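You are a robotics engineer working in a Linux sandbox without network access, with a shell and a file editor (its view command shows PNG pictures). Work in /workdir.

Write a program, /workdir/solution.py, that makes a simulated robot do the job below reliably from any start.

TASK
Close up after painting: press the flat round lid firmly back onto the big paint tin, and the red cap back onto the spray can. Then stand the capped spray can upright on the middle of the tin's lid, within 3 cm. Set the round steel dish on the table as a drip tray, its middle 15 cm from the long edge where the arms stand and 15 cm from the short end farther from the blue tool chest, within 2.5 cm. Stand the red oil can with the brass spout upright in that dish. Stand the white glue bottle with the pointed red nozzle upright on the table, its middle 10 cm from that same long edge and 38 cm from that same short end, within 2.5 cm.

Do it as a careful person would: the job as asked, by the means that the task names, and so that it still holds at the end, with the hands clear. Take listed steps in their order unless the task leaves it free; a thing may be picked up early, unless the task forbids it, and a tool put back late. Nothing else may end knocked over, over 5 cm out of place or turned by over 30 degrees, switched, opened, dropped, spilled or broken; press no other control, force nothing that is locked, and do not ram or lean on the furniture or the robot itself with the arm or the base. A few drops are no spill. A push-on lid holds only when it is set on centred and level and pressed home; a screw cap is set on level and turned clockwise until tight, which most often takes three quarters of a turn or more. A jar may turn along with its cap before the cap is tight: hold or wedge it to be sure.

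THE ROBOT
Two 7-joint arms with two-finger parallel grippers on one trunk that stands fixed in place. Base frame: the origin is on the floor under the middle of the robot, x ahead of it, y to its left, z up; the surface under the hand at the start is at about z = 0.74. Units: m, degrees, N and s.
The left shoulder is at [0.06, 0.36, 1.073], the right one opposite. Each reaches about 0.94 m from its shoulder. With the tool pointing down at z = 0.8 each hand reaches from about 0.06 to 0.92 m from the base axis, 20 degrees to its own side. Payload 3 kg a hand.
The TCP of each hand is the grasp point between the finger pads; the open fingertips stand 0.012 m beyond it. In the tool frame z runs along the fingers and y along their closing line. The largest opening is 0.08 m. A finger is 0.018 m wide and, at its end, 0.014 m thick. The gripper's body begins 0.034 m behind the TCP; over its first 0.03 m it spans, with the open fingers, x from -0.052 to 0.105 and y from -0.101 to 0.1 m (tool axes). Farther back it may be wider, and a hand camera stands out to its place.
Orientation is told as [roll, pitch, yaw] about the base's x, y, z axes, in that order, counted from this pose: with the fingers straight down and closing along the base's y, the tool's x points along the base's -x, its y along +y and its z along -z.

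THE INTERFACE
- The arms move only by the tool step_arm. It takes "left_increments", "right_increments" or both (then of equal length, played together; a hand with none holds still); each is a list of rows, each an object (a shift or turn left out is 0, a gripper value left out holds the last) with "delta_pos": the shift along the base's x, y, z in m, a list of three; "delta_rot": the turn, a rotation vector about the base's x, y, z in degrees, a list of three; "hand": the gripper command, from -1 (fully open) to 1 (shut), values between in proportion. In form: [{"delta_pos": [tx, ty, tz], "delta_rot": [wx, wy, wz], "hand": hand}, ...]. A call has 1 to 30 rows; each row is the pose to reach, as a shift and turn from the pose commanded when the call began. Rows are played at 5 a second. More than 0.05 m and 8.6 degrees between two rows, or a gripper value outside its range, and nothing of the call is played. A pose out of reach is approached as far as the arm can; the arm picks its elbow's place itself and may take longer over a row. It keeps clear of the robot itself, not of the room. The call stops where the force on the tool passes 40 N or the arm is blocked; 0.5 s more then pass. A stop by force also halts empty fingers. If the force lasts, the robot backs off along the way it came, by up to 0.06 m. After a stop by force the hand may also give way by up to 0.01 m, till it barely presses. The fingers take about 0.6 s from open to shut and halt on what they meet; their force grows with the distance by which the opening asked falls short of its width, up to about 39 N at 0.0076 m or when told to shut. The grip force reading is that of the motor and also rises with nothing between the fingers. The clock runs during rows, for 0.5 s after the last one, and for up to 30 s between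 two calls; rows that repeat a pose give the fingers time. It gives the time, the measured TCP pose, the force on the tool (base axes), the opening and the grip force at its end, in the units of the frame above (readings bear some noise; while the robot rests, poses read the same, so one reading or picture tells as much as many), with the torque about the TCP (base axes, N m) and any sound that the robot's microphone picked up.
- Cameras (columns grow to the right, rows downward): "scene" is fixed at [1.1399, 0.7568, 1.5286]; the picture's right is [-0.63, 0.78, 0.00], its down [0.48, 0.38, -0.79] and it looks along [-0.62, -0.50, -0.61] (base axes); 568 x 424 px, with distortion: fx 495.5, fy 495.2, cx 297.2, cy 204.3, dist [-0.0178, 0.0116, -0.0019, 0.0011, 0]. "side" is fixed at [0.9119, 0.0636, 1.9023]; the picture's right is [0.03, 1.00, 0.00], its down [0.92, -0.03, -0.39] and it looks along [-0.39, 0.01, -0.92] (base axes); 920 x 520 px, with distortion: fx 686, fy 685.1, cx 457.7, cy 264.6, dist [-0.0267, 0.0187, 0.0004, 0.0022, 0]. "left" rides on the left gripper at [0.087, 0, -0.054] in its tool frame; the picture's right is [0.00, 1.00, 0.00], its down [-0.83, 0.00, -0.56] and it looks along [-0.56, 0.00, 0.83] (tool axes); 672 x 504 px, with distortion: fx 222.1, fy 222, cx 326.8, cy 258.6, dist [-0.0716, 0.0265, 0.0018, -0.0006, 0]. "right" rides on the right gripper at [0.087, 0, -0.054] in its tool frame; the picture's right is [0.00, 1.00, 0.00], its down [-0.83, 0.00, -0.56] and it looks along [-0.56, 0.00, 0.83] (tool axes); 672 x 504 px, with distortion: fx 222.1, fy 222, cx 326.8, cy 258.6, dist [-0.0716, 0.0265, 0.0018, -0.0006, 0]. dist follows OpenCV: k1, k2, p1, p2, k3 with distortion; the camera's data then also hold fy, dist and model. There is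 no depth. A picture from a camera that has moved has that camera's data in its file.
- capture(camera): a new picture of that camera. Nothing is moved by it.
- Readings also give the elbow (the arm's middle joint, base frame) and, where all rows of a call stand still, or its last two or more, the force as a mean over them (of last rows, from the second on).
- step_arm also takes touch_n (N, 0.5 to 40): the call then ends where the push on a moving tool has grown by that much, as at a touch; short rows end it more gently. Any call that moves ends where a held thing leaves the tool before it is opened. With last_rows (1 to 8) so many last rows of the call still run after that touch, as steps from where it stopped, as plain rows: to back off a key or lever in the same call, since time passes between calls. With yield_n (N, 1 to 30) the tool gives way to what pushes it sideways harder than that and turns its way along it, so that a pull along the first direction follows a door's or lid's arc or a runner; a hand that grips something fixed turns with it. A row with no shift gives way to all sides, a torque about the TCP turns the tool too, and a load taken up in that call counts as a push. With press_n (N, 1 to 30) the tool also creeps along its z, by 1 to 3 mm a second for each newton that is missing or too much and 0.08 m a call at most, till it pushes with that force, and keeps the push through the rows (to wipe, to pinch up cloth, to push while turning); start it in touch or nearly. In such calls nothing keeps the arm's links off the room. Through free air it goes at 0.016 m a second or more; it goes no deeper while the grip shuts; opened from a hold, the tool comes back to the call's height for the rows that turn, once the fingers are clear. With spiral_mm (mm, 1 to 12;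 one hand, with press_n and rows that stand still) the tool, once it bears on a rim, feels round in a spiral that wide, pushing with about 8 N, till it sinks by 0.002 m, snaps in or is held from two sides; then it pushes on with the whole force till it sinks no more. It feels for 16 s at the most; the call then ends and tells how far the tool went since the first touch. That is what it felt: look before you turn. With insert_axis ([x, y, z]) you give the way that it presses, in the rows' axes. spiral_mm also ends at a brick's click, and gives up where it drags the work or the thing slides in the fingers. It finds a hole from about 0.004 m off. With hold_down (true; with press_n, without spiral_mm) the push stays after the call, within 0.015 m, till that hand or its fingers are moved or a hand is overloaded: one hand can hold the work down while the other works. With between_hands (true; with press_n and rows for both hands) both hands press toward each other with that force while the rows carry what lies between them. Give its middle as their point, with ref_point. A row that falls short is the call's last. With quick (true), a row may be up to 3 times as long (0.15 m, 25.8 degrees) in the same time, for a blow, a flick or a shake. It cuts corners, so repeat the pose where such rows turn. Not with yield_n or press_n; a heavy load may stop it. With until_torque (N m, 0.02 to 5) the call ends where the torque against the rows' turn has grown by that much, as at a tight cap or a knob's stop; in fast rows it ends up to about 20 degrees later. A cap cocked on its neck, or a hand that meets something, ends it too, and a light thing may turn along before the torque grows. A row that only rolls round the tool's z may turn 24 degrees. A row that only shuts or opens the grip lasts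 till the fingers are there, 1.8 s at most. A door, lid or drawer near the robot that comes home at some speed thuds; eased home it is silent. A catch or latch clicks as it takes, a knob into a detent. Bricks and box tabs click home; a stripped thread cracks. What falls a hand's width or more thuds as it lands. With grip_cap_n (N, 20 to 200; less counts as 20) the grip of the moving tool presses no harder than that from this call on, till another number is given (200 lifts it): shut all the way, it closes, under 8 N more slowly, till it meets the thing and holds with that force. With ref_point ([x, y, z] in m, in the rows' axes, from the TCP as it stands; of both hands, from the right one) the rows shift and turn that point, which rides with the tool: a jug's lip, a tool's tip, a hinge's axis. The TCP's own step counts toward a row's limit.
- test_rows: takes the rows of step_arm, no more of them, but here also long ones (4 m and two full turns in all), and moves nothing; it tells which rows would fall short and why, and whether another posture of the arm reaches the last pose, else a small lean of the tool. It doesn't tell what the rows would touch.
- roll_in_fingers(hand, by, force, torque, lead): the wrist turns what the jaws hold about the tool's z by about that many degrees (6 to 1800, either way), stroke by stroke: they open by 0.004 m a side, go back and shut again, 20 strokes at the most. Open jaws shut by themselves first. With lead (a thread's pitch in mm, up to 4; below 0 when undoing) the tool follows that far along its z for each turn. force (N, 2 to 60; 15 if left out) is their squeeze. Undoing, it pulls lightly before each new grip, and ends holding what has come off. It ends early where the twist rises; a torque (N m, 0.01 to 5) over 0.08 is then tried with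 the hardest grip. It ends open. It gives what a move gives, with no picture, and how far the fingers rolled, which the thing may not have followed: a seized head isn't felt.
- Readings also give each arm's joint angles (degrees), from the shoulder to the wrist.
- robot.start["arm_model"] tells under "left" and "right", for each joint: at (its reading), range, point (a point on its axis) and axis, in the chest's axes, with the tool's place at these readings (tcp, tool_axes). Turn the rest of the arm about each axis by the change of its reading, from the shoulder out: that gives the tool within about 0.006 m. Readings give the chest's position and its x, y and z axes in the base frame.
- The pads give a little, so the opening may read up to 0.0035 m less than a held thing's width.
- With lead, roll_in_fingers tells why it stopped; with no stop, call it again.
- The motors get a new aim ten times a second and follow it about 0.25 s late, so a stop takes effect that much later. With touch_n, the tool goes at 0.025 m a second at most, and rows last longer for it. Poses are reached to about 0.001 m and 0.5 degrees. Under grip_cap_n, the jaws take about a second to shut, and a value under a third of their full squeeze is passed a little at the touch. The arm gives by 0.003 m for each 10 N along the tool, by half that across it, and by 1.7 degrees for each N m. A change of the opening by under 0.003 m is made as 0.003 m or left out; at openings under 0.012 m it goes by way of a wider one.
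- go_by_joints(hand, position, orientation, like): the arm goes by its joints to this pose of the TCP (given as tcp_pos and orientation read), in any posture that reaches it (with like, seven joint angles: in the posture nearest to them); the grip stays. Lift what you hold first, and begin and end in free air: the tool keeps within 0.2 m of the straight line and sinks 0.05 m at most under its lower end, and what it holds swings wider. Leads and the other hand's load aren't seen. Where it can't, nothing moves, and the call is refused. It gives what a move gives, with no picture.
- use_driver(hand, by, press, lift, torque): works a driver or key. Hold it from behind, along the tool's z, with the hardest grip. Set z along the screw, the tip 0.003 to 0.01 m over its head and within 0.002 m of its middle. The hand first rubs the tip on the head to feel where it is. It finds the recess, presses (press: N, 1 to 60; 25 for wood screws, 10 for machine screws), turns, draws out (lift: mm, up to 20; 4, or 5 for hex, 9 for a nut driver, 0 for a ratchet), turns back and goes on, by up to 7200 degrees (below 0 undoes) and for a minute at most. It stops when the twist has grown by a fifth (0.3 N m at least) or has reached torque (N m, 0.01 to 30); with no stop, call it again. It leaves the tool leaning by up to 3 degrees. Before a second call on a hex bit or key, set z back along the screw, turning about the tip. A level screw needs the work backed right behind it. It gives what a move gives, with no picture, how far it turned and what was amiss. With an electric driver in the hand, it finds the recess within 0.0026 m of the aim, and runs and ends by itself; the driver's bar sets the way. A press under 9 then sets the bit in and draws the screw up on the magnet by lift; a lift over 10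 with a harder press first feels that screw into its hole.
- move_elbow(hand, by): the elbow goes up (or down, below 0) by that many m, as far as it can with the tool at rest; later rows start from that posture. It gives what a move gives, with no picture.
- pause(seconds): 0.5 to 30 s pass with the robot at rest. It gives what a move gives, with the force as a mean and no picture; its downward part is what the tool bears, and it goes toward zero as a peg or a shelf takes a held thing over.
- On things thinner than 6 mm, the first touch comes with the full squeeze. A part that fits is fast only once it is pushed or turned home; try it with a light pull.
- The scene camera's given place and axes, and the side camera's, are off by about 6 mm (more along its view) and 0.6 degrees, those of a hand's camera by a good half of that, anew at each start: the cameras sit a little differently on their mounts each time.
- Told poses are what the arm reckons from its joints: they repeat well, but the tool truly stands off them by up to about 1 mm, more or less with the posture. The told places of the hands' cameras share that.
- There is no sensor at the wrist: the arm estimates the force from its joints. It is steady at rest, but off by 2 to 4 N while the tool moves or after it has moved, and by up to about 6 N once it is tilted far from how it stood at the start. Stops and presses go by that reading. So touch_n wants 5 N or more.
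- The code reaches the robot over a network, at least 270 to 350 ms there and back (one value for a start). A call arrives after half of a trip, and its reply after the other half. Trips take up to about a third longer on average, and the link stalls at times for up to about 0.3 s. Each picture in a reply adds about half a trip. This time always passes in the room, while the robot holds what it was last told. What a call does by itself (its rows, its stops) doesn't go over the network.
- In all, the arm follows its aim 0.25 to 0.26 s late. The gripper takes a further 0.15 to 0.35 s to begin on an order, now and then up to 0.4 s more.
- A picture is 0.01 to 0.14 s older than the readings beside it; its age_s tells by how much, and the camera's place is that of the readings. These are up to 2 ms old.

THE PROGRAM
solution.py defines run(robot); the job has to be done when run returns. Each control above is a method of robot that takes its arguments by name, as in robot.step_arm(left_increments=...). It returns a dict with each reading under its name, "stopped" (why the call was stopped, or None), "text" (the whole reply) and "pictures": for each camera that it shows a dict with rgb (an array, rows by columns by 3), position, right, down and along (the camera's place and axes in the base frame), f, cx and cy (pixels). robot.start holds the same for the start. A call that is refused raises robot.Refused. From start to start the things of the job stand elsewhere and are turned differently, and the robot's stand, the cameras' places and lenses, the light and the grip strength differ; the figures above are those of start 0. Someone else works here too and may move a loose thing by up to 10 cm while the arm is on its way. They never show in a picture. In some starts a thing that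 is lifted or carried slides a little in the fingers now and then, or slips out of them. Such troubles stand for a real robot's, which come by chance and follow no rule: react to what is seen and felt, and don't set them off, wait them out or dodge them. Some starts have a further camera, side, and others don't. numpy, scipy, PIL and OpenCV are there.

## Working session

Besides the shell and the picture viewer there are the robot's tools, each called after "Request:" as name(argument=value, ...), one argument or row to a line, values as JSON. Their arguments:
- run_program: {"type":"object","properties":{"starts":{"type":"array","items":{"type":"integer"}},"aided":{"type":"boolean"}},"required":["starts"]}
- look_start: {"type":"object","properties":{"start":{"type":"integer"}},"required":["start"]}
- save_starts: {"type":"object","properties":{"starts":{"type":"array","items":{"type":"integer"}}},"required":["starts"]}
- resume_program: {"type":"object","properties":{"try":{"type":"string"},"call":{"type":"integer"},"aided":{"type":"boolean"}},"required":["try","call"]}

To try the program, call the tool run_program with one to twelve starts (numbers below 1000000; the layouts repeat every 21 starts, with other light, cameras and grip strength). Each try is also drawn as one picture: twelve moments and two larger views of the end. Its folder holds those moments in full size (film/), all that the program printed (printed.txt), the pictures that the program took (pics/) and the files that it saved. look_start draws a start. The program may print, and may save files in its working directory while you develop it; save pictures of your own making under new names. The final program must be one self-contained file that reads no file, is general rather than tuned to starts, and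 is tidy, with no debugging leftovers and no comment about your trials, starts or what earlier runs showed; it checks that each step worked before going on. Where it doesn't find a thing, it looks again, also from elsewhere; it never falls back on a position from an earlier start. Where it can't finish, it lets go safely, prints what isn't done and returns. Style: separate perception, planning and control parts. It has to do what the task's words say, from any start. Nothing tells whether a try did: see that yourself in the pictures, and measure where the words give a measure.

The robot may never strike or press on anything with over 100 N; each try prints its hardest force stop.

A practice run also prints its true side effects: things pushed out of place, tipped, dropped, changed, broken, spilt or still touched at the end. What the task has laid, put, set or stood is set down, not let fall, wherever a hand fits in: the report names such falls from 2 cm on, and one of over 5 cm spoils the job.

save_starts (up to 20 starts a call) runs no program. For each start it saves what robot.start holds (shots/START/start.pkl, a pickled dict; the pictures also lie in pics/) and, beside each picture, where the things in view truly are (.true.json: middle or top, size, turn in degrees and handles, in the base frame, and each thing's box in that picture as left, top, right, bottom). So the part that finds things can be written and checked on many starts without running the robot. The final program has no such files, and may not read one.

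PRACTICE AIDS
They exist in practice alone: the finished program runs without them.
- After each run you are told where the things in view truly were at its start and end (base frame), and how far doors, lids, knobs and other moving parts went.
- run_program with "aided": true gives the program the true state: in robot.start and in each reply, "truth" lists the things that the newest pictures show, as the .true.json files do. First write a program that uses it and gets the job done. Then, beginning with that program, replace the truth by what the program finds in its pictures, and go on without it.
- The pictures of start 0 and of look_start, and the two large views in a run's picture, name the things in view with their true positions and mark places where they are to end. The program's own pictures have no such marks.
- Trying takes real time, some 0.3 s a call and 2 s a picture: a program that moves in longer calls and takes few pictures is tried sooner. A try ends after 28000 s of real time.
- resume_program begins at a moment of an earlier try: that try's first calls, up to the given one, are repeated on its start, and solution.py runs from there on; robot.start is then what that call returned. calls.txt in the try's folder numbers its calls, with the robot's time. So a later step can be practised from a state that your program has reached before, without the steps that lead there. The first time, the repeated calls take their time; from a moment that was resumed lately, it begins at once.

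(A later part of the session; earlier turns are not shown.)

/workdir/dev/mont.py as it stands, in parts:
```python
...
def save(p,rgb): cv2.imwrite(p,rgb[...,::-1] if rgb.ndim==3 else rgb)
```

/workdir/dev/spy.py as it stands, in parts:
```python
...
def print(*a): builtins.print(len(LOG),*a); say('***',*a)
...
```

View /tmp/v.png

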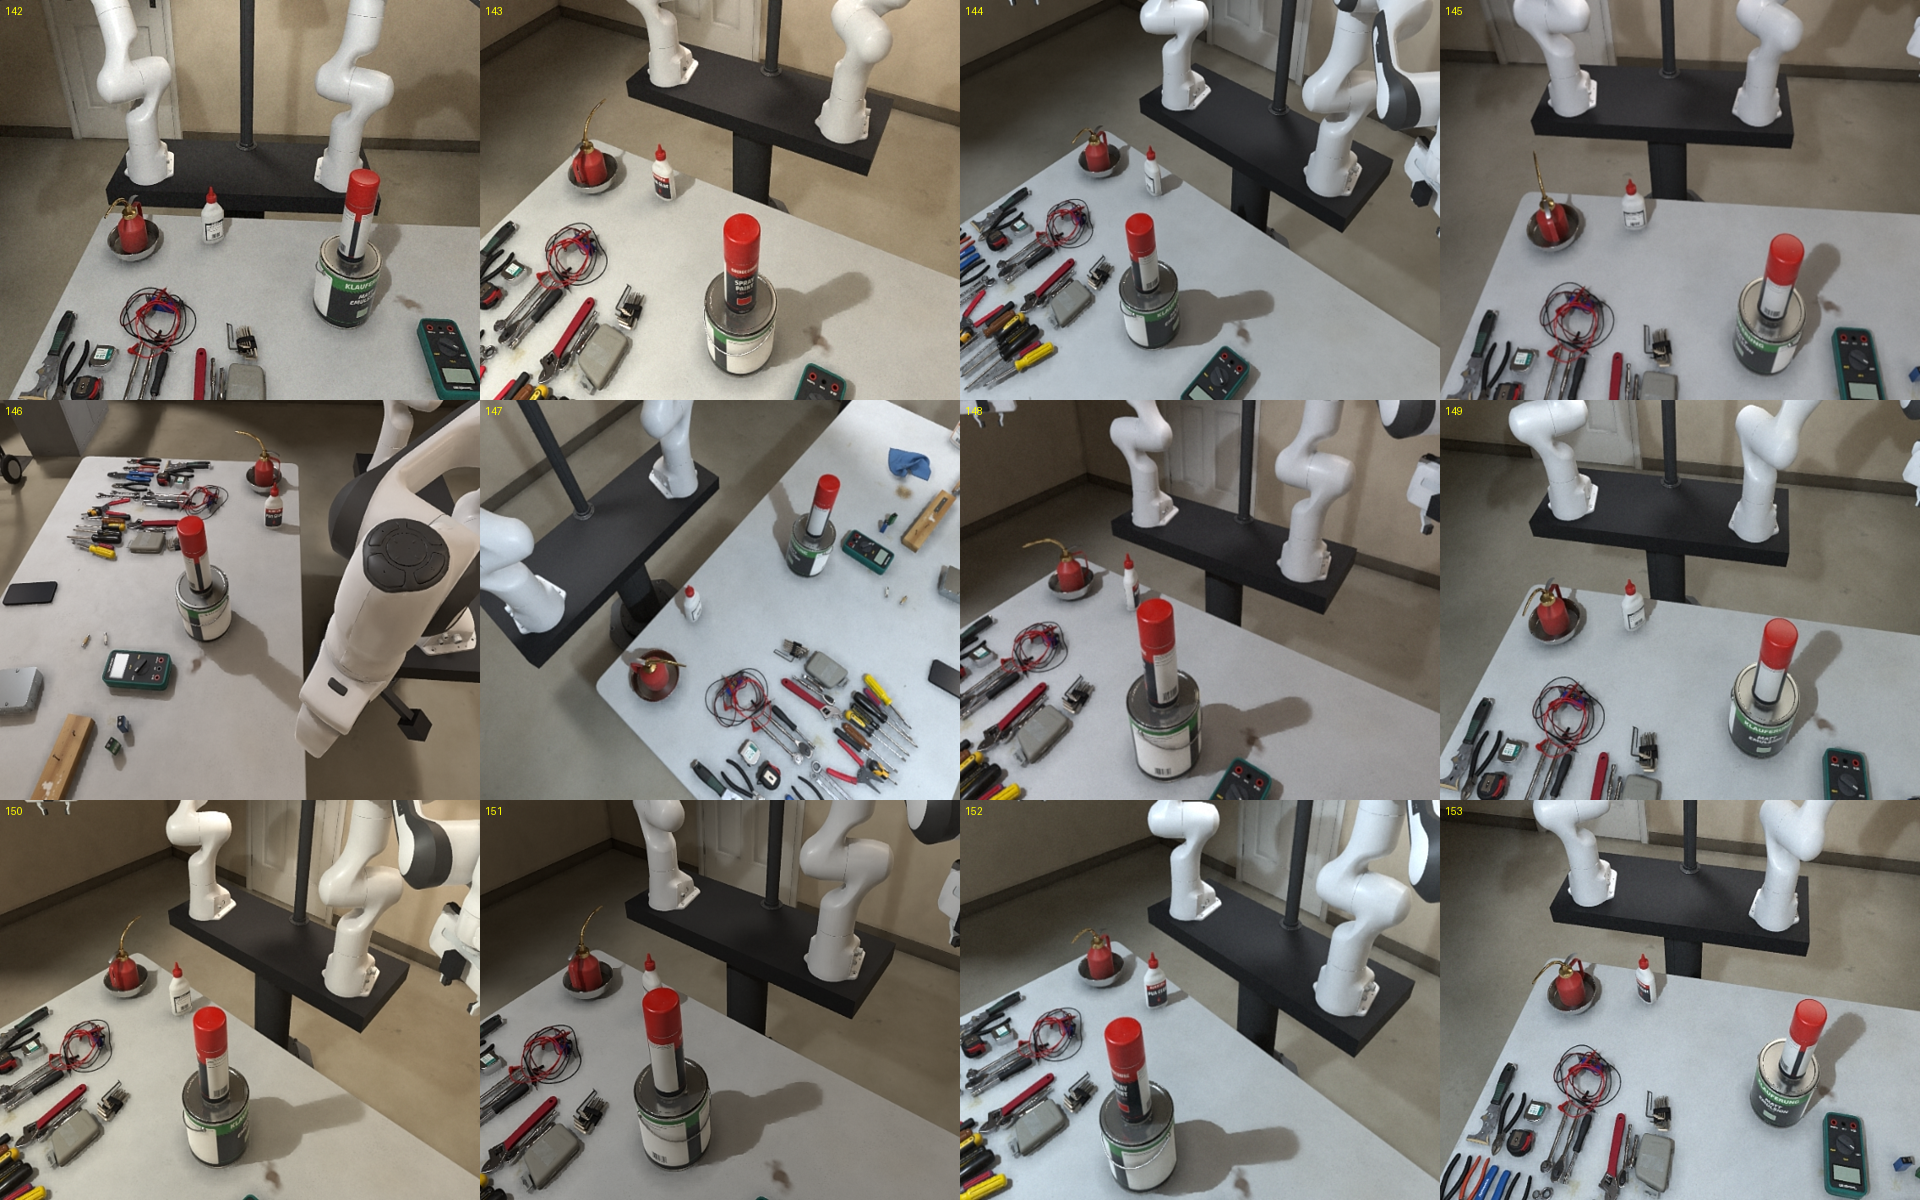

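Request:
run_program(
  starts=[154,155,156,157,158,159,160,161,162,163,164,165],
)

```text
start 154: the program ran to its end; ended at 444 s after 215 calls; force stops 0; side effects: none; picture: runs/055_start154/film.png
truly, at the start (base frame, m): paint tin middle [0.898, 0.3, 0.818], turned 152.0 degrees; spray can middle [0.63, -0.138, 0.829], turned -55.0 degrees; lid middle [0.59, 0.34, 0.742], turned -90.0 degrees; steel parts dish middle [0.572, -0.331, 0.761], turned 12.0 degrees; table front strip top [0.61, 0.17, 0.74], turned -90.0 degrees; oil can middle [0.71, 0.02, 0.833], turned 0.0 degrees; parts dish top [0.572, -0.331, 0.754], turned 12.0 degrees; glue bottle middle [0.772, 0.15, 0.827], turned -7.0 degrees; lid middle [0.6, 0.18, 0.766], turned -90.0 degrees
truly, at the end (base frame, m): paint tin middle [0.898, 0.3, 0.818], turned 152.0 degrees; spray can middle [0.898, 0.299, 0.99], turned -56.0 degrees; lid middle [0.898, 0.3, 0.899], turned -116.0 degrees; steel parts dish middle [0.633, -0.255, 0.761], turned 14.0 degrees; table front strip top [0.61, 0.17, 0.74], turned -90.0 degrees; oil can middle [0.603, -0.257, 0.847], turned 0.0 degrees; glue bottle middle [0.584, -0.026, 0.827], turned -7.0 degrees
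truly, parts that move: wall switch toggle turns from -26 (shut) to 26 (open) degrees: -26 at the start, -26 to -26 on the way, -26 at the end; multimeter dial turns from -60 (shut) to 60 (open) degrees: -60 at the start, -60 to -60 on the way, -60 at the end

start 155: the program ran to its end; ended at 423 s after 214 calls; force stops 0; side effects: none; picture: runs/055_start155/film.png
truly, at the start (base frame, m): paint tin middle [0.811, 0.374, 0.818], turned -59.0 degrees; spray can middle [0.564, 0.124, 0.829], turned 169.0 degrees; lid middle [0.54, 0.39, 0.742], turned -90.0 degrees; steel parts dish middle [0.717, -0.289, 0.761], turned -175.0 degrees; table front strip top [0.56, 0.22, 0.74], turned -90.0 degrees; oil can middle [0.535, 0.005, 0.833], turned -164.0 degrees; parts dish top [0.717, -0.289, 0.754], turned -175.0 degrees; glue bottle middle [0.763, 0.17, 0.827], turned -21.0 degrees; red test probe middle [0.791, -0.087, 0.773], turned 155.0 degrees; red test lead middle [0.82, -0.086, 0.765]; wall switch middle [0.787, -0.071, 0.756], turned -98.0 degrees; red lead plug middle [0.806, -0.122, 0.744], turned 146.0 degrees; black test lead middle [0.814, -0.083, 0.747]; spare lead with a bare end middle [0.856, -0.069, 0.767]; black lead plug middle [0.87, -0.061, 0.744], turned 80.0 degrees; black test probe middle [0.896, -0.052, 0.747], turned 71.0 degrees
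truly, at the end (base frame, m): paint tin middle [0.811, 0.374, 0.818], turned -59.0 degrees; spray can middle [0.812, 0.375, 0.99], turned -176.0 degrees; lid middle [0.811, 0.374, 0.899], turned -126.0 degrees; steel parts dish middle [0.583, -0.204, 0.761], turned -180.0 degrees; table front strip top [0.56, 0.22, 0.74], turned -90.0 degrees; oil can middle [0.61, -0.198, 0.847], turned -164.0 degrees; glue bottle middle [0.532, 0.026, 0.827], turned -81.0 degrees
truly, parts that move: wall switch toggle turns from -26 (shut) to 26 (open) degrees: -26 at the start, -26 to -26 on the way, -26 at the end; multimeter dial turns from -60 (shut) to 60 (open) degrees: -60 at the start, -60 to -60 on the way, -60 at the end; chrome tape hook slides from 0 (shut) to 950 (open) mm: -0 at the start, -0 to -0 on the way, -0 at the end; large diagonal pliers handle turns from 0 (shut) to 32 (open) degrees: 0 at the start, 0 to 0 on the way, 0 at the end; chrome tape lock slides from 0 (shut) to 5 (open) mm: 0 at the start, 0 to 0 on the way, 0 at the end

start 156: the program ran to its end; ended at 435 s after 228 calls; force stops 0; side effects: none; picture: runs/055_start156/film.png
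truly, at the start (base frame, m): paint tin middle [0.871, 0.317, 0.818], turned -130.0 degrees; spray can middle [0.464, -0.045, 0.829], turned 106.0 degrees; lid middle [0.54, 0.34, 0.742], turned -90.0 degrees; steel parts dish middle [0.638, -0.332, 0.761], turned -53.0 degrees; table front strip top [0.56, 0.17, 0.74], turned -90.0 degrees; oil can middle [0.574, 0.08, 0.833], turned 8.0 degrees; parts dish top [0.638, -0.332, 0.754], turned -53.0 degrees; glue bottle middle [0.757, 0.143, 0.827], turned -146.0 degrees; lid middle [0.55, 0.18, 0.766], turned -90.0 degrees; red test probe middle [0.791, -0.138, 0.773], turned 155.0 degrees
truly, at the end (base frame, m): paint tin middle [0.871, 0.317, 0.818], turned -130.0 degrees; spray can middle [0.872, 0.318, 0.99], turned 106.0 degrees; lid middle [0.871, 0.317, 0.899], turned -127.0 degrees; steel parts dish middle [0.583, -0.256, 0.761], turned -52.0 degrees; table front strip top [0.56, 0.17, 0.74], turned -90.0 degrees; oil can middle [0.554, -0.26, 0.847], turned 9.0 degrees; parts dish top [0.583, -0.256, 0.754], turned -52.0 degrees; glue bottle middle [0.534, -0.027, 0.827], turned -146.0 degrees
truly, parts that move: wall switch toggle turns from -26 (shut) to 26 (open) degrees: -26 at the start, -26 to -26 on the way, -26 at the end; multimeter dial turns from -60 (shut) to 60 (open) degrees: -60 at the start, -60 to -60 on the way, -60 at the end; chrome tape hook slides from 0 (shut) to 950 (open) mm: -0 at the start, -0 to -0 on the way, -0 at the end

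start 157: the program ran to its end; ended at 403 s after 204 calls; force stops 0; side effects: none; picture: runs/055_start157/film.png
truly, at the start (base frame, m): paint tin middle [0.781, 0.405, 0.818], turned 110.0 degrees; spray can middle [0.632, 0.156, 0.829], turned -96.0 degrees; lid middle [0.54, 0.39, 0.742], turned -90.0 degrees; steel parts dish middle [0.654, -0.252, 0.761], turned 1.0 degrees; table front strip top [0.56, 0.22, 0.74], turned -90.0 degrees; oil can middle [0.539, -0.015, 0.833], turned 35.0 degrees; parts dish top [0.654, -0.252, 0.754], turned 1.0 degrees; glue bottle middle [0.769, 0.216, 0.827], turned 78.0 degrees; lid middle [0.55, 0.23, 0.766], turned -90.0 degrees
truly, at the end (base frame, m): paint tin middle [0.781, 0.405, 0.818], turned 110.0 degrees; spray can middle [0.782, 0.406, 0.988], turned -96.0 degrees; lid middle [0.78, 0.406, 0.897], turned -116.0 degrees; steel parts dish middle [0.582, -0.206, 0.761], turned 0.0 degrees; table front strip top [0.56, 0.22, 0.74], turned -90.0 degrees; oil can middle [0.555, -0.218, 0.847], turned 20.0 degrees; parts dish top [0.582, -0.206, 0.754], turned 0.0 degrees; glue bottle middle [0.532, 0.023, 0.827], turned -12.0 degrees
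truly, parts that move: wall switch toggle turns from -26 (shut) to 26 (open) degrees: -26 at the start, -26 to -26 on the way, -26 at the end; multimeter dial turns from -60 (shut) to 60 (open) degrees: -60 at the start, -60 to -60 on the way, -60 at the end; chrome tape hook slides from 0 (shut) to 950 (open) mm: -0 at the start, -0 to -0 on the way, -0 at the end

start 158: the program ran to its end; ended at 438 s after 218 calls; force stops 0; side effects: none; picture: runs/055_start158/film.png
truly, at the start (base frame, m): paint tin middle [0.682, 0.387, 0.818], turned 73.0 degrees; spray can middle [0.53, -0.067, 0.829], turned -172.0 degrees; lid middle [0.49, 0.34, 0.742], turned -90.0 degrees; steel parts dish middle [0.468, -0.319, 0.761], turned 61.0 degrees; table front strip top [0.51, 0.17, 0.74], turned -90.0 degrees; oil can middle [0.652, 0.091, 0.833], turned -139.0 degrees; parts dish top [0.468, -0.319, 0.754], turned 61.0 degrees; glue bottle middle [0.829, 0.237, 0.827], turned 57.0 degrees; lid middle [0.5, 0.18, 0.766], turned -90.0 degrees; red test probe middle [0.741, -0.138, 0.773], turned 155.0 degrees; wall switch toggle middle [0.723, -0.114, 0.756], turned to -26.0 degrees (shut -26.0, open 26.0); multimeter dial middle [0.836, 0.56, 0.779], turned to -60.0 degrees (shut -60.0, open 60.0); wall switch middle [0.737, -0.121, 0.756], turned -98.0 degrees; red test lead middle [0.77, -0.137, 0.765]
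truly, at the end (base frame, m): paint tin middle [0.682, 0.387, 0.818], turned 73.0 degrees; spray can middle [0.685, 0.387, 0.99], turned -154.0 degrees; lid middle [0.682, 0.387, 0.899], turned -115.0 degrees; steel parts dish middle [0.532, -0.254, 0.761], turned 66.0 degrees; table front strip top [0.51, 0.17, 0.74], turned -90.0 degrees; oil can middle [0.556, -0.242, 0.847], turned -153.0 degrees; parts dish top [0.532, -0.254, 0.754], turned 66.0 degrees; glue bottle middle [0.48, -0.026, 0.827], turned -13.0 degrees
truly, parts that move: wall switch toggle turns from -26 (shut) to 26 (open) degrees: -26 at the start, -26 to -26 on the way, -26 at the end; multimeter dial turns from -60 (shut) to 60 (open) degrees: -60 at the start, -60 to -60 on the way, -60 at the end; chrome tape hook slides from 0 (shut) to 950 (open) mm: -0 at the start, -0 to -0 on the way, -0 at the end

start 159: the program ran to its end; ended at 445 s after 216 calls; force stops 0; side effects: none; picture: runs/055_start159/film.png
truly, at the start (base frame, m): paint tin middle [0.811, 0.315, 0.818], turned 37.0 degrees; spray can middle [0.464, -0.115, 0.829], turned -162.0 degrees; lid middle [0.54, 0.29, 0.742], turned -90.0 degrees; steel parts dish middle [0.51, -0.292, 0.761], turned 131.0 degrees; table front strip top [0.56, 0.12, 0.74], turned -90.0 degrees; oil can middle [0.604, -0.061, 0.833], turned -67.0 degrees; parts dish top [0.51, -0.292, 0.754], turned 131.0 degrees; glue bottle middle [0.73, 0.073, 0.827], turned -152.0 degrees; lid middle [0.55, 0.13, 0.766], turned -90.0 degrees; red test probe middle [0.791, -0.188, 0.773], turned 155.0 degrees; wall switch middle [0.787, -0.171, 0.756], turned -98.0 degrees; red test lead middle [0.82, -0.187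, 0.765]
truly, at the end (base frame, m): paint tin middle [0.811, 0.315, 0.818], turned 37.0 degrees; spray can middle [0.811, 0.316, 0.99], turned -131.0 degrees; lid middle [0.811, 0.315, 0.899], turned -126.0 degrees; steel parts dish middle [0.581, -0.305, 0.761], turned 128.0 degrees; table front strip top [0.56, 0.12, 0.74], turned -90.0 degrees; oil can middle [0.606, -0.295, 0.847], turned -157.0 degrees; parts dish top [0.581, -0.305, 0.754], turned 128.0 degrees; glue bottle middle [0.531, -0.074, 0.827], turned -151.0 degrees
truly, parts that move: multimeter dial turns from -60 (shut) to 60 (open) degrees: -60 at the start, -60 to -60 on the way, -60 at the end; wall switch toggle turns from -26 (shut) to 26 (open) degrees: -26 at the start, -26 to -26 on the way, -26 at the end

start 160: the program ran to its end; ended at 448 s after 230 calls; force stops 0; side effects: none; picture: runs/055_start160/film.png
truly, at the start (base frame, m): paint tin middle [0.699, 0.396, 0.818], turned -96.0 degrees; spray can middle [0.596, 0.14, 0.829], turned 63.0 degrees; lid middle [0.49, 0.34, 0.742], turned -90.0 degrees; steel parts dish middle [0.612, -0.306, 0.761], turned 5.0 degrees; table front strip top [0.51, 0.17, 0.74], turned -90.0 degrees; oil can middle [0.468, -0.047, 0.833], turned 39.0 degrees; parts dish top [0.612, -0.306, 0.754], turned 5.0 degrees; glue bottle middle [0.8, 0.226, 0.827], turned -66.0 degrees; lid middle [0.5, 0.18, 0.766], turned -90.0 degrees; red test probe middle [0.741, -0.138, 0.773], turned 155.0 degrees; red test lead middle [0.77, -0.137, 0.765]; wall switch middle [0.737, -0.121, 0.756], turned -98.0 degrees; red lead plug middle [0.756, -0.172, 0.744], turned 146.0 degrees
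truly, at the end (base frame, m): paint tin middle [0.699, 0.396, 0.818], turned -96.0 degrees; spray can middle [0.7, 0.395, 0.99], turned 74.0 degrees; lid middle [0.699, 0.396, 0.899], turned -117.0 degrees; steel parts dish middle [0.533, -0.255, 0.761], turned 0.0 degrees; table front strip top [0.51, 0.17, 0.74], turned -90.0 degrees; oil can middle [0.507, -0.268, 0.847], turned 24.0 degrees; parts dish top [0.533, -0.255, 0.754], turned 0.0 degrees; glue bottle middle [0.481, -0.025, 0.827], turned 169.0 degrees
truly, parts that move: multimeter dial turns from -60 (shut) to 60 (open) degrees: -60 at the start, -60 to -60 on the way, -60 at the end; wall switch toggle turns from -26 (shut) to 26 (open) degrees: -26 at the start, -26 to -26 on the way, -26 at the end; chrome tape hook slides from 0 (shut) to 950 (open) mm: -0 at the start, -0 to -0 on the way, -0 at the end
Trouble: the capped can left the left hand

start 161: the program ran to its end; ended at 460 s after 221 calls; force stops 0; side effects: none; picture: runs/055_start161/film.png
truly, at the start (base frame, m): paint tin middle [0.682, 0.358, 0.818], turned 13.0 degrees; spray can middle [0.433, 0.017, 0.829], turned -162.0 degrees; lid middle [0.49, 0.34, 0.742], turned -90.0 degrees; steel parts dish middle [0.575, -0.313, 0.761], turned 90.0 degrees; table front strip top [0.51, 0.17, 0.74], turned -90.0 degrees; oil can middle [0.562, -0.008, 0.833], turned 96.0 degrees; parts dish top [0.575, -0.313, 0.754], turned 90.0 degrees; glue bottle middle [0.718, 0.03, 0.827], turned 59.0 degrees; lid middle [0.5, 0.18, 0.766], turned -90.0 degrees
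truly, at the end (base frame, m): paint tin middle [0.682, 0.358, 0.818], turned 13.0 degrees; spray can middle [0.683, 0.356, 0.99], turned -146.0 degrees; lid middle [0.682, 0.358, 0.899], turned -116.0 degrees; steel parts dish middle [0.532, -0.256, 0.761], turned 92.0 degrees; table front strip top [0.51, 0.17, 0.74], turned -90.0 degrees; oil can middle [0.535, -0.286, 0.847], turned 97.0 degrees; parts dish top [0.532, -0.256, 0.754], turned 92.0 degrees; glue bottle middle [0.482, -0.026, 0.827], turned 83.0 degrees
truly, parts that move: multimeter dial turns from -60 (shut) to 60 (open) degrees: -60 at the start, -60 to -60 on the way, -60 at the end; chrome tape hook slides from 0 (shut) to 950 (open) mm: -0 at the start, -0 to -0 on the way, -0 at the end; wall switch toggle turns from -26 (shut) to 26 (open) degrees: -26 at the start, -26 to -26 on the way, -26 at the end
Trouble: the glue left the right hand

start 162: the program ran to its end; ended at 449 s after 213 calls; force stops 0; side effects: none; picture: runs/055_start162/film.png
truly, at the start (base frame, m): paint tin middle [0.721, 0.314, 0.818], turned -20.0 degrees; spray can middle [0.368, -0.151, 0.829], turned -84.0 degrees; lid middle [0.39, 0.29, 0.742], turned -90.0 degrees; steel parts dish middle [0.527, -0.392, 0.761], turned -176.0 degrees; table front strip top [0.41, 0.12, 0.74], turned -90.0 degrees; oil can middle [0.498, -0.086, 0.833], turned 74.0 degrees; parts dish top [0.527, -0.392, 0.754], turned -176.0 degrees; glue bottle middle [0.619, 0.138, 0.827], turned 115.0 degrees; red test probe middle [0.641, -0.188, 0.773], turned 155.0 degrees; 3 mm hex key middle [0.717, 0.041, 0.757], turned -74.0 degrees; 2.5 mm hex key middle [0.717, 0.035, 0.757], turned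 -74.0 degrees; 2.2 mm hex key middle [0.717, 0.03, 0.757], turned -74.0 degrees; 6 mm hex key middle [0.728, 0.05, 0.752], turned -74.0 degrees; 2 mm hex key middle [0.717, 0.028, 0.757], turned -74.0 degrees; 5 mm hex key middle [0.728, 0.041, 0.752], turned -74.0 degrees; red test lead middle [0.67, -0.187, 0.765]
truly, at the end (base frame, m): paint tin middle [0.721, 0.314, 0.818], turned -20.0 degrees; spray can middle [0.724, 0.314, 0.99], turned -85.0 degrees; lid middle [0.721, 0.314, 0.899], turned -127.0 degrees; steel parts dish middle [0.433, -0.307, 0.761], turned -176.0 degrees; table front strip top [0.41, 0.12, 0.74], turned -90.0 degrees; oil can middle [0.425, -0.337, 0.847], turned 74.0 degrees; parts dish top [0.433, -0.307, 0.754], turned -176.0 degrees; glue bottle middle [0.381, -0.076, 0.827], turned -170.0 degrees
truly, parts that move: wall switch toggle turns from -26 (shut) to 26 (open) degrees: -26 at the start, -26 to -26 on the way, -26 at the end; multimeter dial turns from -60 (shut) to 60 (open) degrees: -60 at the start, -60 to -60 on the way, -60 at the end; chrome tape hook slides from 0 (shut) to 950 (open) mm: -0 at the start, -0 to -0 on the way, -0 at the end; large diagonal pliers handle turns from 0 (shut) to 32 (open) degrees: 0 at the start, 0 to 0 on the way, 0 at the end; chrome tape lock slides from 0 (shut) to 5 (open) mm: 0 at the start, 0 to 0 on the way, 0 at the end

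start 163: the program ran to its end; ended at 469 s after 216 calls; force stops 0; side effects: none; picture: runs/055_start163/film.png
truly, at the start (base frame, m): paint tin middle [0.6, 0.291, 0.818], turned 119.0 degrees; spray can middle [0.36, -0.028, 0.829], turned -118.0 degrees; lid middle [0.39, 0.29, 0.742], turned -90.0 degrees; steel parts dish middle [0.55, -0.36, 0.761], turned -90.0 degrees; table front strip top [0.41, 0.12, 0.74], turned -90.0 degrees; oil can middle [0.389, -0.161, 0.833], turned 173.0 degrees; parts dish top [0.55, -0.36, 0.754], turned -90.0 degrees; glue bottle middle [0.749, 0.189, 0.827], turned -106.0 degrees; red test probe middle [0.641, -0.188, 0.773], turned 155.0 degrees; lid middle [0.4, 0.13, 0.766], turned -90.0 degrees; red test lead middle [0.67, -0.187, 0.765]; spare lead with a bare end middle [0.706, -0.169, 0.767]; wall switch toggle middle [0.623, -0.164, 0.756], turned to -26.0 degrees (shut -26.0, open 26.0); wall switch middle [0.637, -0.171, 0.756], turned -98.0 degrees; black test lead middle [0.664, -0.183, 0.747]; red lead plug middle [0.656, -0.222, 0.744], turned 146.0 degrees
truly, at the end (base frame, m): paint tin middle [0.6, 0.291, 0.818], turned 119.0 degrees; spray can middle [0.6, 0.29, 0.99], turned -103.0 degrees; lid middle [0.6, 0.291, 0.899], turned -127.0 degrees; steel parts dish middle [0.433, -0.306, 0.761], turned -91.0 degrees; table front strip top [0.41, 0.12, 0.74], turned -90.0 degrees; oil can middle [0.461, -0.311, 0.847], turned 173.0 degrees; parts dish top [0.433, -0.306, 0.754], turned -91.0 degrees; glue bottle middle [0.383, -0.075, 0.827], turned -61.0 degrees
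truly, parts that move: wall switch toggle turns from -26 (shut) to 26 (open) degrees: -26 at the start, -26 to -26 on the way, -26 at the end; multimeter dial turns from -60 (shut) to 60 (open) degrees: -60 at the start, -60 to -60 on the way, -60 at the end; chrome tape hook slides from 0 (shut) to 950 (open) mm: -0 at the start, -0 to -0 on the way, -0 at the end; large diagonal pliers handle turns from 0 (shut) to 32 (open) degrees: 0 at the start, 0 to 0 on the way, 0 at the end; chrome tape lock slides from 0 (shut) to 5 (open) mm: 0 at the start, 0 to 0 on the way, 0 at the end; socket case lid turns from 0 (shut) to 165 (open) degrees: -0 at the start, -0 to -0 on the way, -0 at the end

start 164: the program ran to its end; ended at 418 s after 218 calls; force stops 0; side effects: none; picture: runs/055_start164/film.png
truly, at the start (base frame, m): paint tin middle [0.876, 0.362, 0.818], turned -99.0 degrees; spray can middle [0.697, 0.149, 0.829], turned 128.0 degrees; lid middle [0.59, 0.34, 0.742], turned -90.0 degrees; steel parts dish middle [0.569, -0.297, 0.761], turned -161.0 degrees; table front strip top [0.61, 0.17, 0.74], turned -90.0 degrees; oil can middle [0.676, -0.041, 0.833], turned -12.0 degrees; parts dish top [0.569, -0.297, 0.754], turned -161.0 degrees; glue bottle middle [0.814, 0.116, 0.827], turned 81.0 degrees; lid middle [0.6, 0.18, 0.766], turned -90.0 degrees
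truly, at the end (base frame, m): paint tin middle [0.876, 0.362, 0.818], turned -99.0 degrees; spray can middle [0.877, 0.362, 0.99], turned 128.0 degrees; lid middle [0.876, 0.362, 0.899], turned -117.0 degrees; steel parts dish middle [0.631, -0.256, 0.761], turned -157.0 degrees; table front strip top [0.61, 0.17, 0.74], turned -90.0 degrees; oil can middle [0.603, -0.258, 0.847], turned 4.0 degrees; glue bottle middle [0.583, -0.025, 0.827], turned 81.0 degrees
truly, parts that move: wall switch toggle turns from -26 (shut) to 26 (open) degrees: -26 at the start, -26 to -26 on the way, -26 at the end; multimeter dial turns from -60 (shut) to 60 (open) degrees: -60 at the start, -60 to -60 on the way, -60 at the end; chrome tape hook slides from 0 (shut) to 950 (open) mm: -0 at the start, -0 to -0 on the way, -0 at the end

start 165: the program ran to its end; ended at 450 s after 222 calls; force stops 0; side effects: none; picture: runs/055_start165/film.png
truly, at the start (base frame, m): paint tin middle [0.829, 0.269, 0.818], turned -164.0 degrees; spray can middle [0.446, 0.008, 0.829], turned 48.0 degrees; lid middle [0.49, 0.29, 0.742], turned -90.0 degrees; steel parts dish middle [0.57, -0.198, 0.761], turned -161.0 degrees; table front strip top [0.51, 0.12, 0.74], turned -90.0 degrees; oil can middle [0.629, 0.018, 0.833], turned -98.0 degrees; parts dish top [0.57, -0.198, 0.754], turned -161.0 degrees; glue bottle middle [0.693, 0.201, 0.827], turned -103.0 degrees; red test probe middle [0.741, -0.188, 0.773], turned 155.0 degrees; wall switch toggle middle [0.723, -0.164, 0.756], turned to -26.0 degrees (shut -26.0, open 26.0); red test lead middle [0.77, -0.187, 0.765]; wall switch middle [0.737, -0.171, 0.756], turned -98.0 degrees; spare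 lead with a bare end middle [0.806, -0.169, 0.767]; black test lead middle [0.764, -0.183, 0.747]; red lead plug middle [0.756, -0.222, 0.744], turned 146.0 degrees; black lead plug middle [0.82, -0.161, 0.744], turned 80.0 degrees
truly, at the end (base frame, m): paint tin middle [0.829, 0.269, 0.818], turned -164.0 degrees; spray can middle [0.831, 0.269, 0.99], turned 48.0 degrees; lid middle [0.829, 0.269, 0.899], turned -126.0 degrees; steel parts dish middle [0.53, -0.305, 0.761], turned -155.0 degrees; table front strip top [0.51, 0.12, 0.74], turned -90.0 degrees; oil can middle [0.556, -0.294, 0.847], turned -158.0 degrees; parts dish top [0.53, -0.305, 0.754], turned -155.0 degrees; glue bottle middle [0.48, -0.074, 0.827], turned -103.0 degrees
truly, parts that move: wall switch toggle turns from -26 (shut) to 26 (open) degrees: -26 at the start, -26 to -26 on the way, -26 at the end; multimeter dial turns from -60 (shut) to 60 (open) degrees: -60 at the start, -60 to -60 on the way, -60 at the end; chrome tape hook slides from 0 (shut) to 950 (open) mm: -0 at the start, -0 to -0 on the way, -0 at the end
```

```bash
cd /workdir/runs; python3 - <<'E'
from PIL import Image,ImageDraw
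import glob, numpy as np
W=Image.new('RGB',(1920,1200))
for i,s in enumerate(range(154,166)):
    f=sorted(glob.glob(f'055_start{s}/pics/*_scene.png'))[-1]
    im=Image.open(f).convert('RGB').resize((480,400)); ImageDraw.Draw(im).text((5,5),str(s),fill=(255,255,0))
    W.paste(im,(480*(i%4),400*(i//4)))
W.save('/tmp/v.png')
# reported end positions, mm: strip, tin, can, dish, glue
R={142:(410,120,600,291,601,290,433,-305,385,-74),143:(610,170,876,362,878,362,632,-258,583,-29),144:(510,120,829,269,832,267,531,-304,484,-76),
145:(610,170,897,345,898,344,632,-255,582,-24),146:(560,170,728,386,730,386,582,-254,536,-25),147:(510,170,678,395,679,393,532,-257,482,-25),
148:(560,170,861,369,862,370,584,-256,532,-27),149:(560,220,775,408,776,407,582,-206,531,25),150:(560,220,755,416,756,416,581,-207,531,24),
151:(560,220,801,343,803,344,582,-205,532,24),152:(510,170,807,334,808,333,532,-257,482,-27),153:(510,170,735,397,738,405,531,-255,482,-28),
154:(610,170,898,300,898,299,633,-255,584,-26),155:(560,220,811,374,812,375,583,-204,532,26),156:(560,170,871,317,872,318,583,-256,534,-27),
157:(560,220,781,405,782,406,582,-206,532,23),158:(510,170,682,387,685,387,532,-254,480,-26),159:(560,120,811,315,811,316,581,-305,531,-74),
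160:(510,170,699,396,700,395,533,-255,481,-25),161:(510,170,682,358,683,356,532,-256,482,-26),162:(410,120,721,314,724,314,433,-307,381,-76),
163:(410,120,600,291,600,290,433,-306,383,-75),164:(610,170,876,362,877,362,631,-256,583,-25),165:(510,120,829,269,831,269,530,-305,480,-74)}
A=np.array(list(R.values()),float).reshape(-1,5,2); c=A[:,0]-[130,570]; n=lambda v:np.linalg.norm(v,axis=1).max().round(1)
print('worst mm: can',n(A[:,2]-A[:,1]),'dish',n(A[:,3]-c-[150,150]),'glue',n(A[:,4]-c-[100,380]))
E
grep -H . 05[45]_*/printed.txt; cmp /workdir/solution.py 055_start165/solution.py && cmp /workdir/solution.py 054_start142/solution.py && echo same
```

```text
worst mm: can 8.5 dish 8.2 glue 9.5
054_start144/printed.txt:Trouble: the glue left the right hand
054_start147/printed.txt:Trouble: the glue left the right hand
054_start150/printed.txt:Trouble: the glue left the left hand
055_start160/printed.txt:Trouble: the capped can left the left hand
055_start161/printed.txt:Trouble: the glue left the right hand
same
```

View /tmp/v.png

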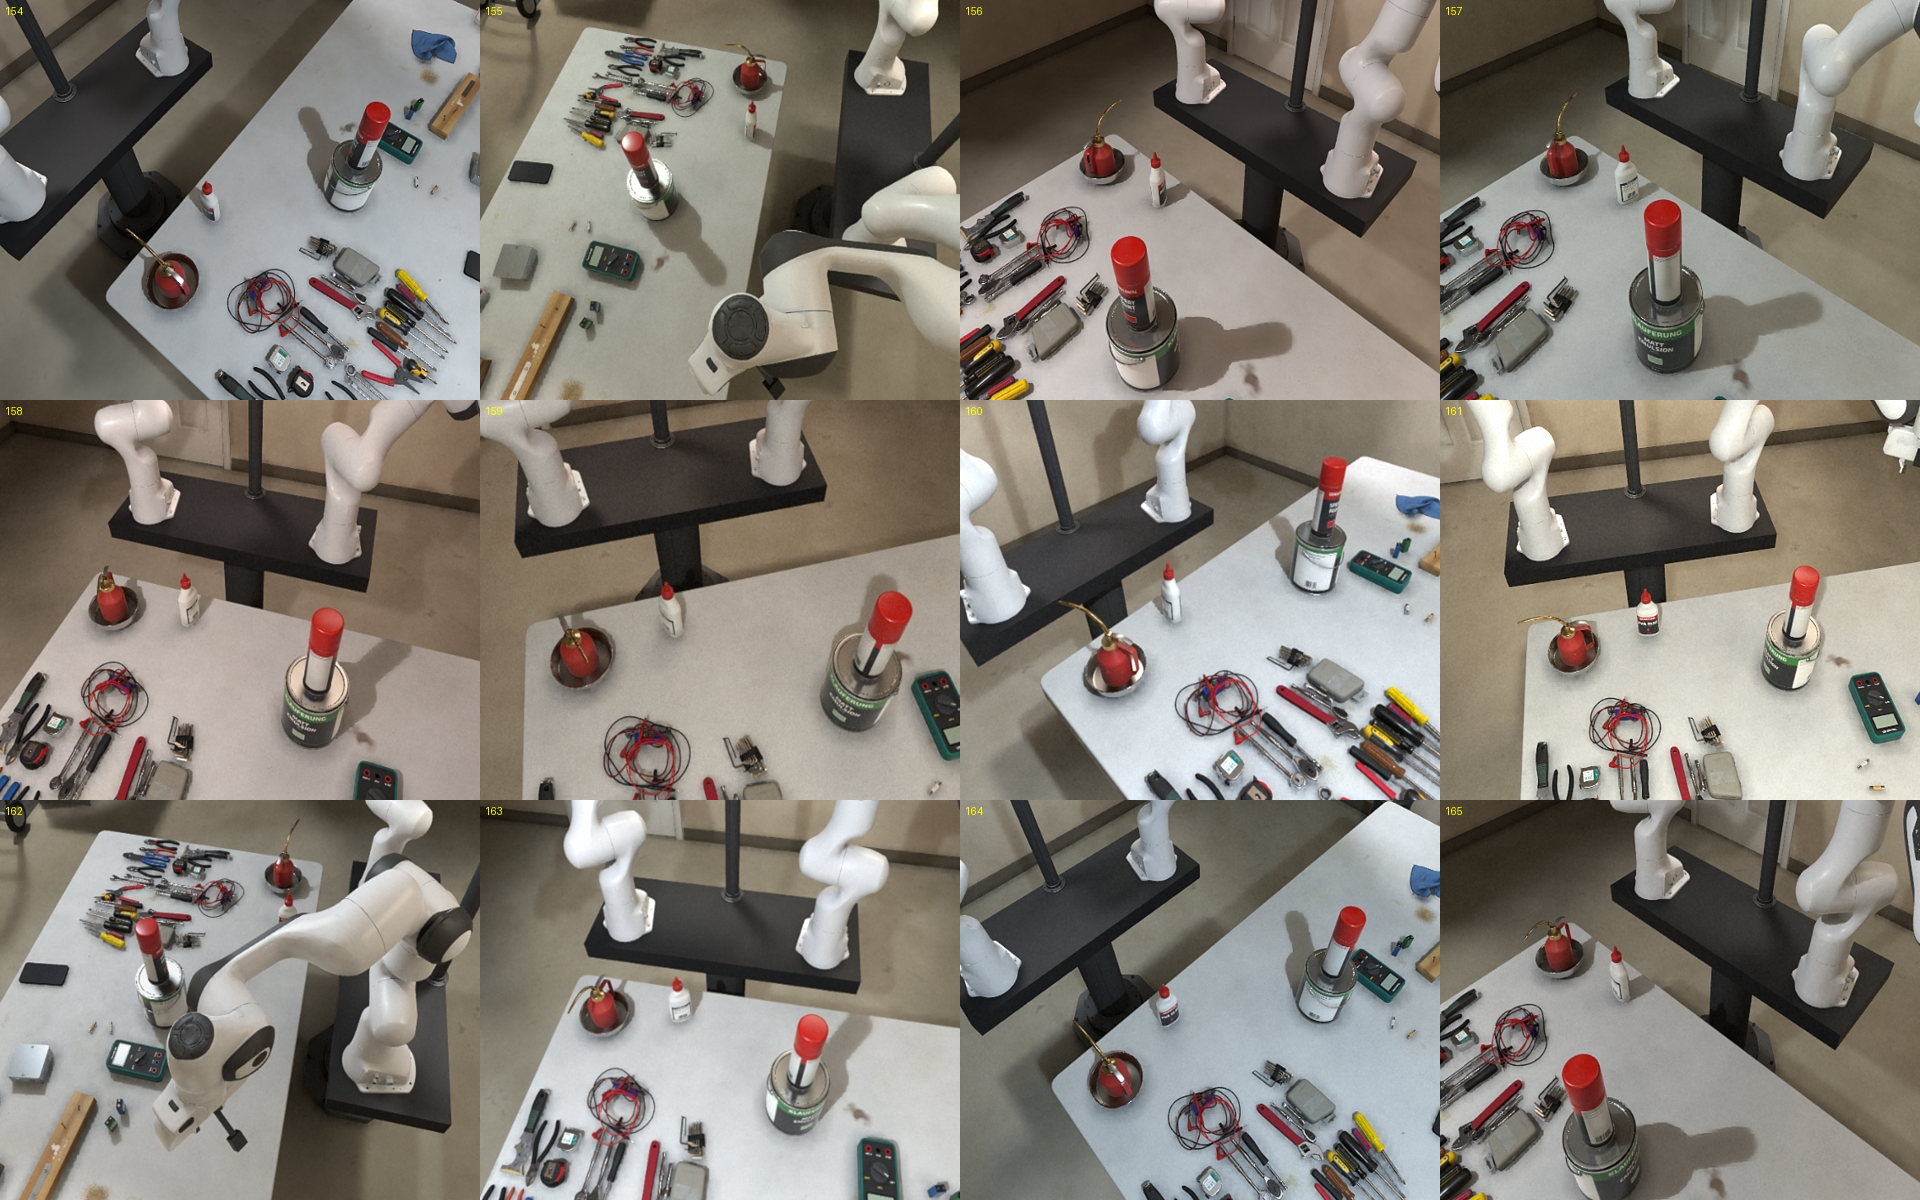

